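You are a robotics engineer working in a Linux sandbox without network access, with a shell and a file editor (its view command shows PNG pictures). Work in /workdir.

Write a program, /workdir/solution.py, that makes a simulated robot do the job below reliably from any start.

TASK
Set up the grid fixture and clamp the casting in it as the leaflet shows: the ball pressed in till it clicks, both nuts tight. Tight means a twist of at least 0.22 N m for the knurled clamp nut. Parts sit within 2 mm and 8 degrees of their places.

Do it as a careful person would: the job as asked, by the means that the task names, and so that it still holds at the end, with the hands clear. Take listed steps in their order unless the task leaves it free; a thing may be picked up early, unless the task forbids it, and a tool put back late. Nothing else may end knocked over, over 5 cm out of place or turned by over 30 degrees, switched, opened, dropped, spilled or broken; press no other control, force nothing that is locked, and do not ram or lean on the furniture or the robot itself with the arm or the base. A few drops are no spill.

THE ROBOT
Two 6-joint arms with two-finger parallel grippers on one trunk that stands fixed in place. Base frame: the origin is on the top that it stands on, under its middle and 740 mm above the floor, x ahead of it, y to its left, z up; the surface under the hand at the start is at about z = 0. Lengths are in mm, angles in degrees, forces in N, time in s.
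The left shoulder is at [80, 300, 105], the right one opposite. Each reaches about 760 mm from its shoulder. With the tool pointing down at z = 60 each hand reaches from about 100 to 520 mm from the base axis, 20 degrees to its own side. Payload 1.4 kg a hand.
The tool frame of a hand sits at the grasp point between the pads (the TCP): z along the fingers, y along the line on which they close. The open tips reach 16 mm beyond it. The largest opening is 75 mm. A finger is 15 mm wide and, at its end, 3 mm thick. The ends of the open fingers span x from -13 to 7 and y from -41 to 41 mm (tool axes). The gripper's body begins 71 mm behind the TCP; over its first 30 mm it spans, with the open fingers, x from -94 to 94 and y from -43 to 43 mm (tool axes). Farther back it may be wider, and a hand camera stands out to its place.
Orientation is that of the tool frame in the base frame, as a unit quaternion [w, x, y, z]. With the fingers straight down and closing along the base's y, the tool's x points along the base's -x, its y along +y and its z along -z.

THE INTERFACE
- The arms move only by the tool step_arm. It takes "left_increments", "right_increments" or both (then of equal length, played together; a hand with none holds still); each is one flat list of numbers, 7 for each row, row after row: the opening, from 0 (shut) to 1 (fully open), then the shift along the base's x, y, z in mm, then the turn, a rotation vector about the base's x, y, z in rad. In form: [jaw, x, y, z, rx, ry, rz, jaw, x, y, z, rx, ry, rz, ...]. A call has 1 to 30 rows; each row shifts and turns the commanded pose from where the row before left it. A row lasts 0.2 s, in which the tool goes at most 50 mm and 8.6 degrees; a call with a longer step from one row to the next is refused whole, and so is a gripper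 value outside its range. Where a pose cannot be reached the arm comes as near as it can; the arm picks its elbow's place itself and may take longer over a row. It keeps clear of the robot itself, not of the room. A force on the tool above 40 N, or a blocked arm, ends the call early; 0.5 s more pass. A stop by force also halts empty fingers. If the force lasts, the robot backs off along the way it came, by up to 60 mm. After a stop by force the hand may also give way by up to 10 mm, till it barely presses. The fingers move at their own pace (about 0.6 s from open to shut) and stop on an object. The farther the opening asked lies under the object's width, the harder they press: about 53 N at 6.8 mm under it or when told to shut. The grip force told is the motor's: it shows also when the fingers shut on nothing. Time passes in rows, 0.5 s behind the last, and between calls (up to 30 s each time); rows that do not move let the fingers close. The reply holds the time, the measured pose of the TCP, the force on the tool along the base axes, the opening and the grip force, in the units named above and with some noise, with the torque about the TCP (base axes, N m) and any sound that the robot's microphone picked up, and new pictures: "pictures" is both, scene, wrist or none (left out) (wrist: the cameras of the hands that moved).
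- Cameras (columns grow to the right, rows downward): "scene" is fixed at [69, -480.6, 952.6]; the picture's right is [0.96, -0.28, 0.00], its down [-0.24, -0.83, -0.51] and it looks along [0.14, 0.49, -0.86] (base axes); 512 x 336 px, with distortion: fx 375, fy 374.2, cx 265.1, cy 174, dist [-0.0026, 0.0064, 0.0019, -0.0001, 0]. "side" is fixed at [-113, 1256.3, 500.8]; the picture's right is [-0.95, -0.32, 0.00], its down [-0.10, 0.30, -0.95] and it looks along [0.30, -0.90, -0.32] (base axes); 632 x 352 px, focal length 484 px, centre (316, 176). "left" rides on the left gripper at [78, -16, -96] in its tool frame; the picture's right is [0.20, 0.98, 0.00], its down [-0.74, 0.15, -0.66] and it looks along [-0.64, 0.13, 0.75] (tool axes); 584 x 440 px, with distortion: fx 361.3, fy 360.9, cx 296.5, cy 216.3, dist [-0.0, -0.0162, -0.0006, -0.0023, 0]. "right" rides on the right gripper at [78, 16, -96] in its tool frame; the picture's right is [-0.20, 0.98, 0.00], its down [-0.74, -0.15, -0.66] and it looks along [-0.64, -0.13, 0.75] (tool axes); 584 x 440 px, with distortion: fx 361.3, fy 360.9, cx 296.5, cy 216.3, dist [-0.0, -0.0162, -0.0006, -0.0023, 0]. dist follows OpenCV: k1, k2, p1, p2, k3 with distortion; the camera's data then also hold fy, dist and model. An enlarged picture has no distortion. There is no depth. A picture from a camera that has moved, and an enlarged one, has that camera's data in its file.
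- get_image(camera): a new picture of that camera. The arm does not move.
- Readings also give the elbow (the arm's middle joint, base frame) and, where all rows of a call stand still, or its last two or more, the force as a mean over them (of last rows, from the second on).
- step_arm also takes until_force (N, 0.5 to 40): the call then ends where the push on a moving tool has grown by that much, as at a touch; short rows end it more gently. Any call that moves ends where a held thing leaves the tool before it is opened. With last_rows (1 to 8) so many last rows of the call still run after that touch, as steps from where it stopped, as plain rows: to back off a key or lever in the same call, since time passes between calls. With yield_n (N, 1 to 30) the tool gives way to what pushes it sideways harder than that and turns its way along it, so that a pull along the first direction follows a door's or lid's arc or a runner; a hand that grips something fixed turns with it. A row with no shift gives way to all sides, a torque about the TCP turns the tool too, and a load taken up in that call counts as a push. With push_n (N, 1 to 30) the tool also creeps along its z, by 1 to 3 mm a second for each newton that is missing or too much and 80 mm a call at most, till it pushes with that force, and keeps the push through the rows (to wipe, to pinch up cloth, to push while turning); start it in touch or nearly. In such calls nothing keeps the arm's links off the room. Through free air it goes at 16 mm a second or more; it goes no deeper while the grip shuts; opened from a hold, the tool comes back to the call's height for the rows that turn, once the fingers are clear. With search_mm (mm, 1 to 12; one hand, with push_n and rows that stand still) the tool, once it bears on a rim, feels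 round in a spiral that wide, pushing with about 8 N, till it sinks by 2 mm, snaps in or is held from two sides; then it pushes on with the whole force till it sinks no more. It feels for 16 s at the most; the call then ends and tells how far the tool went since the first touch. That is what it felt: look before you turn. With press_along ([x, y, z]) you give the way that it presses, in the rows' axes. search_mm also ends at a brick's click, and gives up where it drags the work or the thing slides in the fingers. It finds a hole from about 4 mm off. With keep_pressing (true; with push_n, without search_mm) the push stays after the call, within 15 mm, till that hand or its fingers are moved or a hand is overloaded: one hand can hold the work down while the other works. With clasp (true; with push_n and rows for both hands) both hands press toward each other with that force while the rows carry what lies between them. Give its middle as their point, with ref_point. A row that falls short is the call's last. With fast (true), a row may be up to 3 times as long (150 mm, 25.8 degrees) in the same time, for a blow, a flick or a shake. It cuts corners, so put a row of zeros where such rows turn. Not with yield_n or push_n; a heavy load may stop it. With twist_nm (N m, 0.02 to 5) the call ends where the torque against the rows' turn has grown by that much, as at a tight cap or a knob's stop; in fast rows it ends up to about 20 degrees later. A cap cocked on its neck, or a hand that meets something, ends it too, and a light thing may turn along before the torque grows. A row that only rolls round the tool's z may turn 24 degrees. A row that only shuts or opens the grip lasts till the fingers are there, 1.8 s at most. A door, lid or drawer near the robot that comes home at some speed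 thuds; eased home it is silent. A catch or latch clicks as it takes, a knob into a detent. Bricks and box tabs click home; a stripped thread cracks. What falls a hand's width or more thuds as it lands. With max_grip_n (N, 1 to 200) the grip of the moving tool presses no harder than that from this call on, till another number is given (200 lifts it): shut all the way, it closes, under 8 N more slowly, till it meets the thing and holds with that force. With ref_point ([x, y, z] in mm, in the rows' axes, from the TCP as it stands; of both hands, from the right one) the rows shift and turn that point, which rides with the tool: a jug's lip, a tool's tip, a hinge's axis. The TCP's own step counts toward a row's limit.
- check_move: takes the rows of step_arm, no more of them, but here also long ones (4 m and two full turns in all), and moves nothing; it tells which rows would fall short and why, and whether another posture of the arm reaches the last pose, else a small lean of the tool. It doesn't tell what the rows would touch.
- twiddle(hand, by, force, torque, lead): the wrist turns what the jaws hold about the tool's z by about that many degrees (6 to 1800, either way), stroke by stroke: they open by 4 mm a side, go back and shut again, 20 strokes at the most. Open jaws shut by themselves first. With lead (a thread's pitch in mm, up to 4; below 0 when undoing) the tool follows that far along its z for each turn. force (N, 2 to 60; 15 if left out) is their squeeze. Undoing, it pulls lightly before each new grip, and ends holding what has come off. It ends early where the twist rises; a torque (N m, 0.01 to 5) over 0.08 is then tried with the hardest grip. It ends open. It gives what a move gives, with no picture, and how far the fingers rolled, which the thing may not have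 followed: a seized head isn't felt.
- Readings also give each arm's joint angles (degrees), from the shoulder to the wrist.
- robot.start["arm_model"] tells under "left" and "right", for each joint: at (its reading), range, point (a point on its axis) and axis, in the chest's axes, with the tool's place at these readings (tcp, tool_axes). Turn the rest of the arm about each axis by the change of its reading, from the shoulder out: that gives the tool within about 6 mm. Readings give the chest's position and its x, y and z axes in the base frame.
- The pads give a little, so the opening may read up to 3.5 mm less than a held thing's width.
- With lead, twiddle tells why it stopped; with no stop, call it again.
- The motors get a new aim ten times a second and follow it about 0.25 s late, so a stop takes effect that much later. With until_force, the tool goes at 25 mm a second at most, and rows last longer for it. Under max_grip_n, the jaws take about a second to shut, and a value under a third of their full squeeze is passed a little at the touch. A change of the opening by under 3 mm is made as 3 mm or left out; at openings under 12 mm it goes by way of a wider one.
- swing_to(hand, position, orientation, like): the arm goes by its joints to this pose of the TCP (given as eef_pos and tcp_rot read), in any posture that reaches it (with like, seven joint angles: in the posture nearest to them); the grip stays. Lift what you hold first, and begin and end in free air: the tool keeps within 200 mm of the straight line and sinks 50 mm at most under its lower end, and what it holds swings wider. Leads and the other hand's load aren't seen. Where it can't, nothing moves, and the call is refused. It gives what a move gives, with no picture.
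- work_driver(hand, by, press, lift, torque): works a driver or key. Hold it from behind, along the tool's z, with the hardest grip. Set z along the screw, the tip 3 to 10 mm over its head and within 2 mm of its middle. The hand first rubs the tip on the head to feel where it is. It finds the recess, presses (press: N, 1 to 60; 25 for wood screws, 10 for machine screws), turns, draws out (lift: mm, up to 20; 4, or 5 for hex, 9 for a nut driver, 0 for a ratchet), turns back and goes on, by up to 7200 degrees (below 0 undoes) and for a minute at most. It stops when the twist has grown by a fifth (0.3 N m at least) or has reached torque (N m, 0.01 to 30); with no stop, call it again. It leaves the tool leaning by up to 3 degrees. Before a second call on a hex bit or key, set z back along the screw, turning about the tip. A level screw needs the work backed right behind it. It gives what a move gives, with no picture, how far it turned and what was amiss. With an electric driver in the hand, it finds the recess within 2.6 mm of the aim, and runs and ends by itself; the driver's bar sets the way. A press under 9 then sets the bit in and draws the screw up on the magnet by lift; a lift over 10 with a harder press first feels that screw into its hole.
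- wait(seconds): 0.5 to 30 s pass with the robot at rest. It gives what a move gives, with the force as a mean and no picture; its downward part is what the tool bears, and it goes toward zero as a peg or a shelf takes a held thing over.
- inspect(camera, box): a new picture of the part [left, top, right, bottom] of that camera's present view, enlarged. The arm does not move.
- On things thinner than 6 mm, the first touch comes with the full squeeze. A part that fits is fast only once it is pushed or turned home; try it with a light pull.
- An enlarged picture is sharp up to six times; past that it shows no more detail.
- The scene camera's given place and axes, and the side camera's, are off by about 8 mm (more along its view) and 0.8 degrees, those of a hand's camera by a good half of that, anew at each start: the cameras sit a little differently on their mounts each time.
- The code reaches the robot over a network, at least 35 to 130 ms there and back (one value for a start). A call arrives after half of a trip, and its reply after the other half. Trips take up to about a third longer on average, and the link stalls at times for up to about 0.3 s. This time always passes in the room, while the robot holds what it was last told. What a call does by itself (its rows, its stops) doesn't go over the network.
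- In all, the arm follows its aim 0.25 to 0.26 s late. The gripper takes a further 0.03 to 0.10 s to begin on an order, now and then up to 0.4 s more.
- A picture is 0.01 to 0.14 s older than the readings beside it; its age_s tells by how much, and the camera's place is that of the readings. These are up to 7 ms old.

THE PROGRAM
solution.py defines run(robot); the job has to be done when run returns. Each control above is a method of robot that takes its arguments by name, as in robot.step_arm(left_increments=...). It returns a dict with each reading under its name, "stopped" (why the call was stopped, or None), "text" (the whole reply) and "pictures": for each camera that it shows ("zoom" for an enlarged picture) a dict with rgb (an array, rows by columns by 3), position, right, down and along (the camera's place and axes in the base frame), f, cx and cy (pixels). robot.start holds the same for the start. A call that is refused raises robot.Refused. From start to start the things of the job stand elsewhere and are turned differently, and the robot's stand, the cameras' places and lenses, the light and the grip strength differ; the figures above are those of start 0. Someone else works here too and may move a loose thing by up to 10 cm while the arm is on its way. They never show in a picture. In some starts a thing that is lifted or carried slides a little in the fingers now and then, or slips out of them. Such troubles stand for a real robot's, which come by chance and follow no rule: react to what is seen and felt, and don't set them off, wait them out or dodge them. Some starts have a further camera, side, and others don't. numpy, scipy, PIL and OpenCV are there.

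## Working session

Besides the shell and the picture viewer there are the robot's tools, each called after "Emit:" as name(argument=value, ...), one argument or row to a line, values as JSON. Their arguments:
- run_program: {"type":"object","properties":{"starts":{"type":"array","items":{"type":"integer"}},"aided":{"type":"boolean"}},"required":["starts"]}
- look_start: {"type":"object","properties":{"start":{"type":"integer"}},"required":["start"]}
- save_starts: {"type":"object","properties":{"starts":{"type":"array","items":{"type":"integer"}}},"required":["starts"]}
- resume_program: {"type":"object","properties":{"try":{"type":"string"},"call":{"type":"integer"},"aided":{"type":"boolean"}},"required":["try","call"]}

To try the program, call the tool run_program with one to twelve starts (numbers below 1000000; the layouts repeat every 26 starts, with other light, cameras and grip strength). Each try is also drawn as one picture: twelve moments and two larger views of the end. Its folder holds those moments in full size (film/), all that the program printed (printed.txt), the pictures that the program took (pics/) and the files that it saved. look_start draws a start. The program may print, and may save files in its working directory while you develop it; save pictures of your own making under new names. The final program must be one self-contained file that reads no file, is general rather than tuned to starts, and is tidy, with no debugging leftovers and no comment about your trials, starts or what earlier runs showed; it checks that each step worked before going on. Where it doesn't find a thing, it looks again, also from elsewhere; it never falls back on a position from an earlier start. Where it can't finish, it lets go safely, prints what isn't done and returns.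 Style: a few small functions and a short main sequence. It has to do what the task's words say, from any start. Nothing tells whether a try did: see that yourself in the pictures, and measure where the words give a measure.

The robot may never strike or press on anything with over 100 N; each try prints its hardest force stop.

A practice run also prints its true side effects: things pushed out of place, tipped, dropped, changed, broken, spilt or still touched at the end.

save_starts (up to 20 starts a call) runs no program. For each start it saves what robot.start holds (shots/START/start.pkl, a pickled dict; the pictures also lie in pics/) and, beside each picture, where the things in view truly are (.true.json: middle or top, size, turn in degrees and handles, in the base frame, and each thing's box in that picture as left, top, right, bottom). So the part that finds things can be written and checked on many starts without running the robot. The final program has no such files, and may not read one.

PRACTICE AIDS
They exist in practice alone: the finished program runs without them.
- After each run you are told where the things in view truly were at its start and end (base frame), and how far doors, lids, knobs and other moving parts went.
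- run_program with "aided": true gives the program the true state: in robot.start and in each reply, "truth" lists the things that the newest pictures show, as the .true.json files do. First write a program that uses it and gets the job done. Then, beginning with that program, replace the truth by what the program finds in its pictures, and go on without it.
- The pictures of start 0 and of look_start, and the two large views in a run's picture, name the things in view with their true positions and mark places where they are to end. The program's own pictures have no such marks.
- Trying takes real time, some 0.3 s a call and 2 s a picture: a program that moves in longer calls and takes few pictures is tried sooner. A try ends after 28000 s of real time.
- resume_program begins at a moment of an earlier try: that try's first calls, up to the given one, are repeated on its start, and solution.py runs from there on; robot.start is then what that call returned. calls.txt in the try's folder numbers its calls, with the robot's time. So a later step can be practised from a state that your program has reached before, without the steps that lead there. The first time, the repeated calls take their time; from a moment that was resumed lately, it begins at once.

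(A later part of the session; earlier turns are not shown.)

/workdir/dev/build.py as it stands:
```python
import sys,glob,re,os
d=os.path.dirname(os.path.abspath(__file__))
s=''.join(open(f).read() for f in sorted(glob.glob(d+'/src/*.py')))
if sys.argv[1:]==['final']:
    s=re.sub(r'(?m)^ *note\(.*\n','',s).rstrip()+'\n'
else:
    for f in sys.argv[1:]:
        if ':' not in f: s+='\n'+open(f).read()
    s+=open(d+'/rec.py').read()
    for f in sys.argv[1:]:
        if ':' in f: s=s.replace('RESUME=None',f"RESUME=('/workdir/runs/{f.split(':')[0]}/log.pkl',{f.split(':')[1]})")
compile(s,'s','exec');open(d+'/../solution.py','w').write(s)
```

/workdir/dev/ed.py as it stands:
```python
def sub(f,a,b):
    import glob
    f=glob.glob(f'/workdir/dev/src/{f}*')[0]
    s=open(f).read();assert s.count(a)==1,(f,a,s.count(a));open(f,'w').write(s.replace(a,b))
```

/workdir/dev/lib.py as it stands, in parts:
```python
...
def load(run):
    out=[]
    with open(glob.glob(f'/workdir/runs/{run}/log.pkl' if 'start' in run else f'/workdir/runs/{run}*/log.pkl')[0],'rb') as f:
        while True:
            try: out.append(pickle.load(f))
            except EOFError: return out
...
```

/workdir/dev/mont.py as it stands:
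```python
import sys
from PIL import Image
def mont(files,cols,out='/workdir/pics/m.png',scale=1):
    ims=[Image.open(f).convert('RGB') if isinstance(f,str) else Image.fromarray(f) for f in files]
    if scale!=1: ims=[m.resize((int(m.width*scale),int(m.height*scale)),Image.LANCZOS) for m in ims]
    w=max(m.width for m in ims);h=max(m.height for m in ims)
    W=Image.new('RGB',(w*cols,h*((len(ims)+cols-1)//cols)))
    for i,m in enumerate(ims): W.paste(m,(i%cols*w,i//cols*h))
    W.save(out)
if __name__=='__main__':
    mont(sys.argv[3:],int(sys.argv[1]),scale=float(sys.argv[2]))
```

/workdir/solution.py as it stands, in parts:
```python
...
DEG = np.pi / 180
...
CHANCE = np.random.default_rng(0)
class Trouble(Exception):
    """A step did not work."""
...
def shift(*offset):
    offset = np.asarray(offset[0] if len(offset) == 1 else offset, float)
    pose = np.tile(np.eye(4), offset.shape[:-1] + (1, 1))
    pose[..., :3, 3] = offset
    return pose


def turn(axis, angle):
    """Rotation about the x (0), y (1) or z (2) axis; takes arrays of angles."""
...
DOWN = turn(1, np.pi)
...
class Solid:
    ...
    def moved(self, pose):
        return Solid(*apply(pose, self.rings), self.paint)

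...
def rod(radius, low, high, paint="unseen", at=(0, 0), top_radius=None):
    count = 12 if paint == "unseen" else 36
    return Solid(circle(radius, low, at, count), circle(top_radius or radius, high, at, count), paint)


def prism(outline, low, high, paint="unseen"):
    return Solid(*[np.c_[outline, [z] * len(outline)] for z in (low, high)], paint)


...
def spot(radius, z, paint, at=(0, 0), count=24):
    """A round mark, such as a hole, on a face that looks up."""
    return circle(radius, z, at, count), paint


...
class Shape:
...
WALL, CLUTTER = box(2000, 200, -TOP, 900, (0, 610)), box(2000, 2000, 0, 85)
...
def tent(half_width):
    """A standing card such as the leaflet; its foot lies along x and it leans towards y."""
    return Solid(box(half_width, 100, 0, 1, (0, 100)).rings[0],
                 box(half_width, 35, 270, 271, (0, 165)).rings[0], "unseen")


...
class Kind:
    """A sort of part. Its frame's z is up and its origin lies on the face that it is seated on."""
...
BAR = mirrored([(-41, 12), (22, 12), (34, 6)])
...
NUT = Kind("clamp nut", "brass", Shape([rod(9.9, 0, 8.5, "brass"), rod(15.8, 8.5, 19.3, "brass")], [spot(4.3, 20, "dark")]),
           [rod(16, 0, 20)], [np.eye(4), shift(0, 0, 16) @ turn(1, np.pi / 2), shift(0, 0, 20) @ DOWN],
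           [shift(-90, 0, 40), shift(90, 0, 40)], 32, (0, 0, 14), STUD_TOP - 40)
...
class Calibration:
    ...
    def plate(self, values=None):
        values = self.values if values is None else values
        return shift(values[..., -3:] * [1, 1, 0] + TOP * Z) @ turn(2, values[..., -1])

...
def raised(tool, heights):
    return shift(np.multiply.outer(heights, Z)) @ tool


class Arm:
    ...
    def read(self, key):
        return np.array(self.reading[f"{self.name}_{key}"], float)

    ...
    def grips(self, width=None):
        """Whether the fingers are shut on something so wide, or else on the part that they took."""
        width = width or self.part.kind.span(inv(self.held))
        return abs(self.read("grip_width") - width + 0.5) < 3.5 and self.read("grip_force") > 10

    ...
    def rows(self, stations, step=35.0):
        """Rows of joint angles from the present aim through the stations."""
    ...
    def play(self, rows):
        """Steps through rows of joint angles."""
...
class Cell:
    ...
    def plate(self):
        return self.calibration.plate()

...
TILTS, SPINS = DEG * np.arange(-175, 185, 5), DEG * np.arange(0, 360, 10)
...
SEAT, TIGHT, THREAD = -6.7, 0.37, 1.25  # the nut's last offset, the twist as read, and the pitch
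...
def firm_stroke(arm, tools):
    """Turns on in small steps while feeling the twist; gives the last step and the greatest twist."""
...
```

```bash
cd /workdir/runs && for s in 11 13 1; do echo == $s; grep -E "firm|seated clamp nut|stroke" 030_start$s/notes.txt | awk '$3=="firm" && $5<0.2 {next} {print}' | grep -B1 -A1 firm | cut -c1-150; done; cd ../dev; python3 - <<'E'
from lib import *
L=load('030_start14')
for n in (849,850,851,866,867,868): print(n,L[n][2]['right_grip_width'],L[n][2]['right_wrist_torque'],L[n][2]['time_s'])
E
```

```text
== 11
[628 0]   seated clamp nut 0.9 250 [ 0.21  0.23 -6.09  0.28  0.18 -0.  ] [0.9  0.29 0.19 0.14]
[646 1516]     firm 39 0.2 [ 0.53 -0.84  0.04 -0.72  0.14  2.24] 30.8
[647 1517]     firm 40 0.26 [ 0.46 -0.53 -0.09 -0.74 -0.1   2.24] 30.8
[652 0]   seated clamp nut 0.88 240 [ 0.15  0.22 -6.8   0.35  0.15 -0.  ] [0.88 0.22 0.19 0.12]
[654 1533]     firm 3 0.29 [-0.69  1.62  0.05  0.45 -0.54  2.75] 30.2
[655 1534]     firm 4 0.34 [-0.44  1.53  0.14  0.3  -0.42  3.32] 30.0
[656 1535]     firm 5 0.4 [-0.56  1.78  0.    0.26 -0.52  4.1 ] 30.0
[660 0]   seated clamp nut 0.89 245 [ 0.14  0.2  -6.85  0.26  0.12 -0.  ] [0.89 0.25 0.19 0.13]
[662 1544]     firm 3 0.7 [-0.45  1.57 -0.05 -0.03 -0.32  4.66] 30.8
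[666 0]   seated clamp nut 0.9 249 [ 0.13  0.22 -6.84  0.23  0.12 -0.  ] [0.9  0.29 0.19 0.16]
--
[840 0]   seated clamp nut 0.89 242 [-0.09  0.1  -6.95  0.11  0.94  0.01] [0.89 0.18 0.19 0.05]
[842 1952]     firm 3 0.27 [-0.32  0.34  0.09 -0.2   0.24  2.16] 30.0
[843 1953]     firm 4 0.34 [-0.36  0.38  0.08 -0.36  0.31  2.55] 30.0
[844 1954]     firm 5 0.38 [ 0.56 -0.36  0.24 -0.23  0.32  2.95] 30.0
[848 0]   seated clamp nut 0.88 245 [-0.02  0.11 -7.    0.12  0.91  0.01] [0.88 0.15 0.17 0.04]
[850 1963]     firm 3 0.52 [ 1.08 -1.07 -1.29 -0.36  0.25  3.85] 30.8
[854 0]   seated clamp nut 0.88 244 [-0.05  0.14 -7.05  0.15  0.95  0.01] [0.88 0.24 0.2  0.05]
== 13
[626 0]   seated clamp nut 0.86 253 [ 0.17 -0.23 -6.53  0.09  0.44 -0.  ] [0.86 0.16 0.27 0.11]
[632 1404]     firm 13 0.24 [ 0.29 -1.49  0.83 -0.8   0.54  2.76] 30.2
[633 1405]     firm 14 0.29 [ 0.35 -1.37  0.8  -0.86  0.53  3.18] 30.2
[634 1406]     firm 15 0.36 [ 0.34 -1.22  0.78 -1.    0.65  3.49] 30.2
[635 1407]     firm 16 0.46 [ 0.14 -1.39  0.96 -1.03  0.72  3.67] 30.2
[639 0]   seated clamp nut 0.88 257 [ 0.16 -0.2  -6.78  0.19  0.32 -0.  ] [0.88 0.16 0.26 0.11]
[642 1420]     firm 4 0.35 [ 1.77 -0.48  1.21 -0.33 -0.28  3.32] 30.2
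[643 1421]     firm 5 0.51 [ 1.85 -0.52  1.4  -0.48 -0.11  4.13] 30.1
[647 0]   seated clamp nut 0.85 252 [ 0.18 -0.17 -6.8   0.2   0.24 -0.  ] [0.85 0.16 0.24 0.1 ]
--
[789 0]   seated clamp nut 0.89 244 [ 0.29  0.41 -6.56  0.59  0.41 -0.01] [0.89 0.24 0.3  0.14]
[791 1804]     firm 3 0.3 [ 0.11  0.35  0.68  0.18 -0.83  2.65] 30.4
[792 1805]     firm 4 0.41 [ 0.14  0.69  0.62  0.17 -0.72  3.3 ] 30.4
[796 0]   seated clamp nut 0.9 245 [ 0.23  0.46 -6.66  0.58  0.44 -0.  ] [0.9  0.25 0.3  0.16]
[798 1813]     firm 3 0.34 [ 0.4   2.65 -0.77  0.47 -0.55  2.92] 30.2
[799 1815]     firm 4 0.41 [ 0.14  1.79 -0.79  0.7  -0.54  3.46] 30.2
[803 0]   seated clamp nut 0.89 244 [ 0.28  0.44 -6.61  0.62  0.46 -0.01] [0.89 0.23 0.28 0.17]
== 1
[783 0]   seated clamp nut 0.85 239 [ 0.45  0.37 -6.34  0.42  0.03  0.01] [0.85 0.16 0.17 0.17]
[788 1532]     firm 10 0.22 [ 0.45 -0.83 -0.06 -0.34 -0.38  2.21] 31.0
[789 1533]     firm 11 0.23 [ 0.35 -0.87 -0.18 -0.24 -0.34  2.48] 31.0
[790 1534]     firm 12 0.25 [ 0.4  -0.88 -0.19 -0.26 -0.52  2.91] 31.0
[792 1536]     firm 14 0.28 [ 0.59  0.23 -0.15  0.06 -0.92  3.15] 30.2
[793 1537]     firm 15 0.3 [ 0.84  0.4  -0.17  0.04 -0.7   3.37] 30.2
[794 1538]     firm 16 0.4 [ 0.9   0.37 -0.08 -0.18 -0.59  3.86] 30.2
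[798 0]   seated clamp nut 0.91 253 [ 0.38  0.3  -6.64  0.21 -0.06  0.01] [0.91 0.22 0.18 0.1 ]
[801 1550]     firm 6 0.47 [ 0.28 -0.01  0.34 -0.22 -0.76  4.77] 30.2
[805 0]   seated clamp nut 0.89 248 [ 0.29  0.26 -6.72  0.32  0.    0.01] [0.89 0.21 0.2  0.11]
--
[934 0]   seated clamp nut 0.88 256 [-0.05 -0.08 -6.32 -0.22  0.55 -0.  ] [0.88 0.15 0.17 0.06]
[950 1914]     firm 39 0.25 [-0.08 -1.06  0.83 -0.25  0.44  2.01] 30.6
[951 1915]     firm 40 0.28 [ 0.11 -1.08  0.72 -0.2   0.44  2.24] 30.6
[956 0]   seated clamp nut 0.89 243 [ 0.19 -0.21 -6.82 -0.35  0.34 -0.  ] [0.89 0.24 0.17 0.06]
[958 1931]     firm 3 0.25 [ 0.49  1.33 -0.19 -0.08 -0.28  2.25] 30.2
[959 1932]     firm 4 0.34 [ 0.57  0.9  -0.09 -0.04 -0.37  3.06] 30.2
[960 1933]     firm 5 0.39 [ 0.5   0.54 -0.19 -0.13 -0.4   3.49] 30.2
[964 0]   seated clamp nut 0.88 243 [ 0.13 -0.14 -6.88 -0.27  0.41  0.  ] [0.88 0.23 0.21 0.06]
849 30.0 [-0.1, 0.32, 0.42] 1815.6
850 52.1 [-0.02, -0.04, 0.08] 1817.0
851 62.3 [-0.01, -0.05, 0.08] 1818.6
866 30.4 [0.04, 0.0, 0.54] 1844.3
867 52.4 [-0.02, 0.0, 0.05] 1846.1
868 62.3 [0.01, 0.0, 0.01] 1847.7
```

```bash
cd /workdir/dev && cat > t58.py <<'E'
import glob,re,numpy as np
for f in sorted(glob.glob('../runs/030_*/notes.txt')):
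    cur=[];tilt=None
    for l in open(f):
        if '] stroke' in l: tilt=l.split()[-3:];print(f[8:-10],tilt)
        if ' firm ' in l: cur.append(l.split()[4])
        elif 'seated' in l and cur: print('     ',' '.join(cur));cur=[]
E
python3 t58.py
```

```text
030_start1 ['right', '40', '0.0']
      0.09 0.06 0.07 0.06 0.11 0.08 0.08 0.08 0.11 0.08 0.1 0.1 0.1
      0.09 0.11 0.13 0.22 0.23 0.25 0.16 0.28 0.3 0.4
      0.12 0.47
030_start1 ['left', '41', '5.0']
      0.11 0.05 0.1 0.09 0.05 0.11 0.07 0.09 0.06 0.1 0.12 0.07 0.07 0.08
      0.09 0.07 0.09 0.05 0.08 0.1 0.08 0.09 0.08 0.09 0.08 0.15 0.17 0.17 0.25 0.28
      0.25 0.34 0.39
030_start11 ['right', '41', '0.0']
      0.06 0.05 0.08 0.08 0.07 0.09 0.08 0.07 0.05 0.04 0.09 0.06 0.0 0.06
      0.1 0.09 0.07 0.06 0.06 0.04 0.08 0.04 0.08 0.06 0.13 0.08 0.15 0.17 0.18 0.16 0.2 0.26
      0.29 0.34 0.4
      0.7
030_start11 ['right', '30', '15.0']
      0.06 0.06 0.07 0.06 0.05 0.1 0.07 0.06 0.1 0.07
      0.07 0.06 0.04 0.06 0.05 0.07 0.06 0.04 0.08 -0.02
      0.02 0.11 0.0 0.05 0.04 0.04 0.06 0.05 0.12 0.16
      0.27 0.34 0.38
      0.52
030_start12 ['right', '40', '0.0']
      0.08 0.1 0.05 0.07 0.12 0.06 0.08 0.03 0.06 0.06 0.08 0.12 0.07
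      0.09 0.15 0.15 0.16 0.22 0.24 0.3 0.3 0.4
      0.43
030_start12 ['right', '40', '5.0']
      0.07 0.06 0.1 0.1 0.12 0.07 0.07 0.09 0.08 0.1 0.05 0.08 0.07
      0.1 0.15 0.12 0.17 0.2 0.23 0.28 0.35 0.36 0.51
      0.53
030_start13 ['left', '32', '10.0']
      0.03 0.09 0.05 0.06 0.08 0.09 0.07 0.09 0.04 0.03 0.01
      0.13 0.02 0.06 0.06 0.04 0.07 0.04 0.07 0.11 0.02 0.05 0.05 0.09
      0.05 0.1 0.09 0.17 0.24 0.29 0.36 0.46
      0.14 0.35 0.51
030_start13 ['left', '41', '0.0']
      0.08 0.05 0.05 0.08 0.1 0.08 0.07 0.08 0.07 0.07 0.09 0.09 0.09 0.09
      0.1 0.07 0.04 0.08 0.07 0.08 0.08 0.09 0.07 0.12 0.09 0.12 0.17 0.18
      0.3 0.41
      0.34 0.41
030_start14 ['right', '34', '5.0']
      0.12 0.08 0.09 0.07 0.04 0.06 0.08 0.08 0.13 0.13 0.09 0.09 0.05 0.09
      0.09 0.04 0.05 0.13 0.09 0.08 0.13 0.09 0.1 0.1 0.06 0.07 0.09 0.05 0.06
      0.08 0.13 0.15 0.19 0.21 0.27 0.34 0.41
      0.55
030_start14 ['right', '27', '20.0']
      0.06 0.05 0.08 0.06 0.03 0.03 0.04 0.07 -0.01
      0.08 0.05 0.08 0.1 0.08 0.06 0.06 0.1 0.08
      0.11 0.09 0.08 0.09 0.1 0.09 0.18 0.22 0.24 0.3 0.36 0.42
030_start14 ['right', '27', '20.0']
      0.54
030_start14 ['right', '27', '20.0']
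      0.44
      0.38
030_start15 ['right', '41', '5.0']
      0.08 0.08 0.06 0.07 0.06 0.09 0.1 0.11 0.08 0.11 0.11 0.07 0.04 0.07
      0.06 0.08 0.07 0.07 0.04 0.09 0.08 0.1 0.09 0.08 0.08 0.11 0.13 0.19
      0.35 0.38
      0.49
030_start15 ['left', '40', '0.0']
      0.04 0.05 0.09 0.09 0.06 0.08 0.04 0.07 0.08 0.08 0.06 0.05 0.04
      0.06 0.09 0.05 0.09 0.07 0.09 0.06 0.13 0.1 0.06 0.07 0.1 0.08 0.1 0.06
      0.08 0.13 0.16 0.15 0.19 0.27 0.25 0.17 0.25 0.3 0.32 0.39
      0.13 0.34 0.47
030_start3 ['right', '40', '0.0']
      0.06 0.08 0.09 0.1 0.09 0.06 0.06 0.03 0.09 0.07 0.06 0.09 0.01
      0.07 0.08 0.09 0.09 0.08 0.1 0.07 0.07 0.09 0.1 0.04 0.09 0.08
      0.13 0.09 0.09 0.14 0.19 0.18 0.2 0.23 0.31 0.33 0.37
      0.5
030_start3 ['left', '30', '15.0']
      0.08 0.06 0.06 0.07 0.06 0.07 0.11 0.06 0.07 0.05
      0.07 0.08 0.07 0.08 0.09 0.07 0.02 0.02 0.04 0.05
      0.12 0.06 0.09 0.08 0.06 0.12 0.07 0.05 0.15 0.15 0.14
      0.22 0.25 0.31 0.41
      0.52
030_start5 ['right', '40', '0.0']
      0.11 0.07 0.03 0.1 0.1 0.08 0.08 0.05 0.11 0.09 0.11 0.06 0.09
      0.08 0.11 0.14 0.18 0.2 0.27 0.3 0.35 0.44
      0.42
030_start5 ['left', '40', '5.0']
      0.08 0.07 0.07 0.07 0.11 0.05 0.07 0.06 0.05 0.12 0.09 0.06 0.11
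      0.11 0.14 0.14 0.2 0.25 0.18 0.05 0.26 0.3 0.38
      0.44
030_start6 ['right', '40', '0.0']
      0.06 0.1 0.06 0.06 0.09 0.11 0.08 0.1 0.07 0.09 0.01 0.05 0.08
      0.14 0.1 0.12 0.13 0.15 0.17 0.2 0.25 0.33 0.37
      0.48
030_start6 ['right', '41', '5.0']
      0.09 0.08 0.09 0.1 0.09 0.08 0.09 0.09 0.09 0.1 0.08 0.09 0.18 0.18
      0.36 0.44
      0.07 0.53
030_start7 ['right', '40', '0.0']
      0.08 0.09 0.1 0.12 0.07 0.04 0.07 0.04 0.12 0.07 0.07 0.11 0.13
      0.08 0.14 0.14 0.19 0.18 0.21 0.29 0.34 0.28 0.26 0.4
      0.38
030_start7 ['left', '33', '10.0']
      0.02 0.06 0.06 0.12 0.03 0.04 0.06 0.11 0.09 0.05 0.05
      0.04 0.04 0.09 0.07 0.06 0.05 0.04 0.07 0.05 0.04 0.04
      0.03 0.06 0.05 0.08 0.1 0.08 0.15 0.23 0.24 0.3 0.33 0.47
      0.58
```

```bash
cd /workdir/dev && python3 - <<'E'
from ed import sub
sub('60','''    def play(self, rows):
        """Steps through rows of joint angles."""''','''    def play(self, rows, exact=True):
        """Steps through rows of joint angles; if exact, it is a trouble to fall short of them."""''')
sub('60','''            if self.reading["stopped"] or "out of reach" in self.reading["text"]:
                self.aim = self.joints
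                raise Trouble(f"the {self.name} arm: {self.reading['stopped'] or 'a pose was out of reach'}")
            self.aim = rows[first:first + 30][-1]
''','''            stop, short = self.reading["stopped"], "out of reach" in self.reading["text"]
            self.aim = self.joints if stop or short else rows[first:first + 30][-1]
            if stop or (short and exact):
                raise Trouble(f"the {self.name} arm: {stop or 'a pose was out of reach'}")
''')
sub('60','self.play(np.array([self.aim] * 4))','self.play(np.array([self.aim] * 4), exact=False)')
sub('90','''def firm_stroke(arm, tools):
    """Turns on in small steps while feeling the twist; gives the last step and the greatest twist."""
    step, twists = 0, [0.0]
''','''def firm_stroke(arm, tools, last_twist):
    """Turns on in steps that shorten as the twist grows; gives the last step and the greatest twist."""
    step, twists = 0, [min(last_twist, 0.2)]
''')
sub('90','arm.opening, firm = NUT.width + 20, 0','arm.opening, twist, firm = NUT.width + 20, 0.0, 0')
sub('90','tools, twist = raised(place, offset[2]) @ grips, 0.0','tools = raised(place, offset[2]) @ grips')
sub('90','''            step = len(tools) - 1
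''','''            step, twist = len(tools) - 1, 0.0
''')
sub('90','firm_stroke(arm, tools)\n','firm_stroke(arm, tools, twist)\n')
sub('90','''        firm += (twist >= TIGHT) + (twist >= 0.28)
        if firm >= 2 and''','''        firm += int(twist >= TIGHT) + int(twist >= 0.3)
        if firm >= 3 and''')
sub('90','"""Runs a nut down its stud, stroke by stroke, and tightens it."""','"""Runs a nut down its stud, stroke by stroke, till it is seen low and has twice been felt firm."""')
E
python3 build.py final && awk 'length>120{print FILENAME": "FNR": "length": "$0}' ../solution.py; wc ../solution.py; python3 -m pyflakes ../solution.py 2>&1 | head; grep -n "note(\|tw(" ../solution.py
```

```text
../solution.py: 296: 122: STRAP = Kind("strap clamp", "dark", Shape([prism(BAR, 0, 12, "dark")], [spot(4.6, 12, "dark", (x, 0)) for x in (-30, 0)]),
../solution.py: 299: 124: NUT = Kind("clamp nut", "brass", Shape([rod(9.9, 0, 8.5, "brass"), rod(15.8, 8.5, 19.3, "brass")], [spot(4.3, 20, "dark")]),
../solution.py: 1109: 121:         self.furniture = [WALL.moved(self.plate), *plate[1:]] + [tent(215).moved(self.plate @ pose) for pose in feet[:1]]
../solution.py: 1509: 121:     arm, touch = cell.arms[side], shift(0, 0, 26) @ turn(2, SPINS[spin]) @ turn(1, TILTS[tilt]) @ DOWN @ shift(-23.4 * Z)
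../solution.py: 1536: 130:             offers.append((min(end - first, 40) - 0.5 * abs(tilt) / DEG + CHANCE.random(), arm, grips[first + spare:end - spare]))
 1636  9724 77966 ../solution.py
python3.13: No module named pyflakes
```

```bash
cd /workdir/dev && python3 - <<'E'
from ed import sub
sub('20','''STRAP = Kind("strap clamp", "dark", Shape([prism(BAR, 0, 12, "dark")], [spot(4.6, 12, "dark", (x, 0)) for x in (-30, 0)]),
''','''STRAP = Kind("strap clamp", "dark",
             Shape([prism(BAR, 0, 12, "dark")], [spot(4.6, 12, "dark", (x, 0)) for x in (-30, 0)]),
''')
sub('20','''NUT = Kind("clamp nut", "brass", Shape([rod(9.9, 0, 8.5, "brass"), rod(15.8, 8.5, 19.3, "brass")], [spot(4.3, 20, "dark")]),
''','''NUT = Kind("clamp nut", "brass",
           Shape([rod(9.9, 0, 8.5, "brass"), rod(15.8, 8.5, 19.3, "brass")], [spot(4.3, 20, "dark")]),
''')
sub('70','''        self.furniture = [WALL.moved(self.plate), *plate[1:]] + [tent(215).moved(self.plate @ pose) for pose in feet[:1]]
''','''        leaflet = [tent(215).moved(self.plate @ pose) for pose in feet[:1]]
        self.furniture = [WALL.moved(self.plate), *plate[1:], *leaflet]
''')
sub('90','''    arm, touch = cell.arms[side], shift(0, 0, 26) @ turn(2, SPINS[spin]) @ turn(1, TILTS[tilt]) @ DOWN @ shift(-23.4 * Z)
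''','''    touch = shift(26 * Z) @ turn(2, SPINS[spin]) @ turn(1, TILTS[tilt]) @ DOWN @ shift(-23.4 * Z)
    arm = cell.arms[side]
''')
sub('90','''            spare = max(0, end - first - 40) // 2
            offers.append((min(end - first, 40) - 0.5 * abs(tilt) / DEG + CHANCE.random(), arm, grips[first + spare:end - spare]))
''','''            spare, merit = max(0, end - first - 40) // 2, min(end - first, 40) - 0.5 * abs(tilt) / DEG
            offers.append((merit + CHANCE.random(), arm, grips[first + spare:end - spare]))
''')
E
python3 build.py final && awk 'length>120{print FILENAME": "FNR": "length": "$0}' ../solution.py; python3 - <<'E'
import ast,re,collections
s=open('/workdir/solution.py').read();t=ast.parse(s)
c=collections.Counter(re.findall(r'[A-Za-z_]\w*',s))
names=set()
for n in ast.walk(t):
    if isinstance(n,(ast.FunctionDef,ast.ClassDef)): names.add(n.name)
    if isinstance(n,ast.Name) and isinstance(n.ctx,ast.Store): names.add(n.id)
    if isinstance(n,ast.alias): names.add(n.asname or n.name)
    if isinstance(n,ast.Attribute) and isinstance(n.ctx,ast.Store): names.add(n.attr)
print('once:',[n for n in names if c[n]<2])
for f in ast.walk(t):
    if isinstance(f,ast.FunctionDef):
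        st={n.id for n in ast.walk(f) if isinstance(n,ast.Name) and isinstance(n.ctx,ast.Store)}|{a.arg for a in f.args.args}
        ld={n.id for n in ast.walk(f) if isinstance(n,ast.Name) and isinstance(n.ctx,ast.Load)}
        if st-ld-{'_','self'}: print(f.name,st-ld)
print(sorted(((f.end_lineno-f.lineno,f.name) for f in ast.walk(t) if isinstance(f,ast.FunctionDef)),reverse=True)[:8])
E
python3 build.py
```

```text
once: ['X']
solve {'done'}
[(30, 'find_edges'), (28, 'tighten'), (22, 'fit_pose'), (22, 'edge_points'), (20, 'press_home'), (20, 'plan_legs'), (19, 'take'), (18, 'travel')]
```

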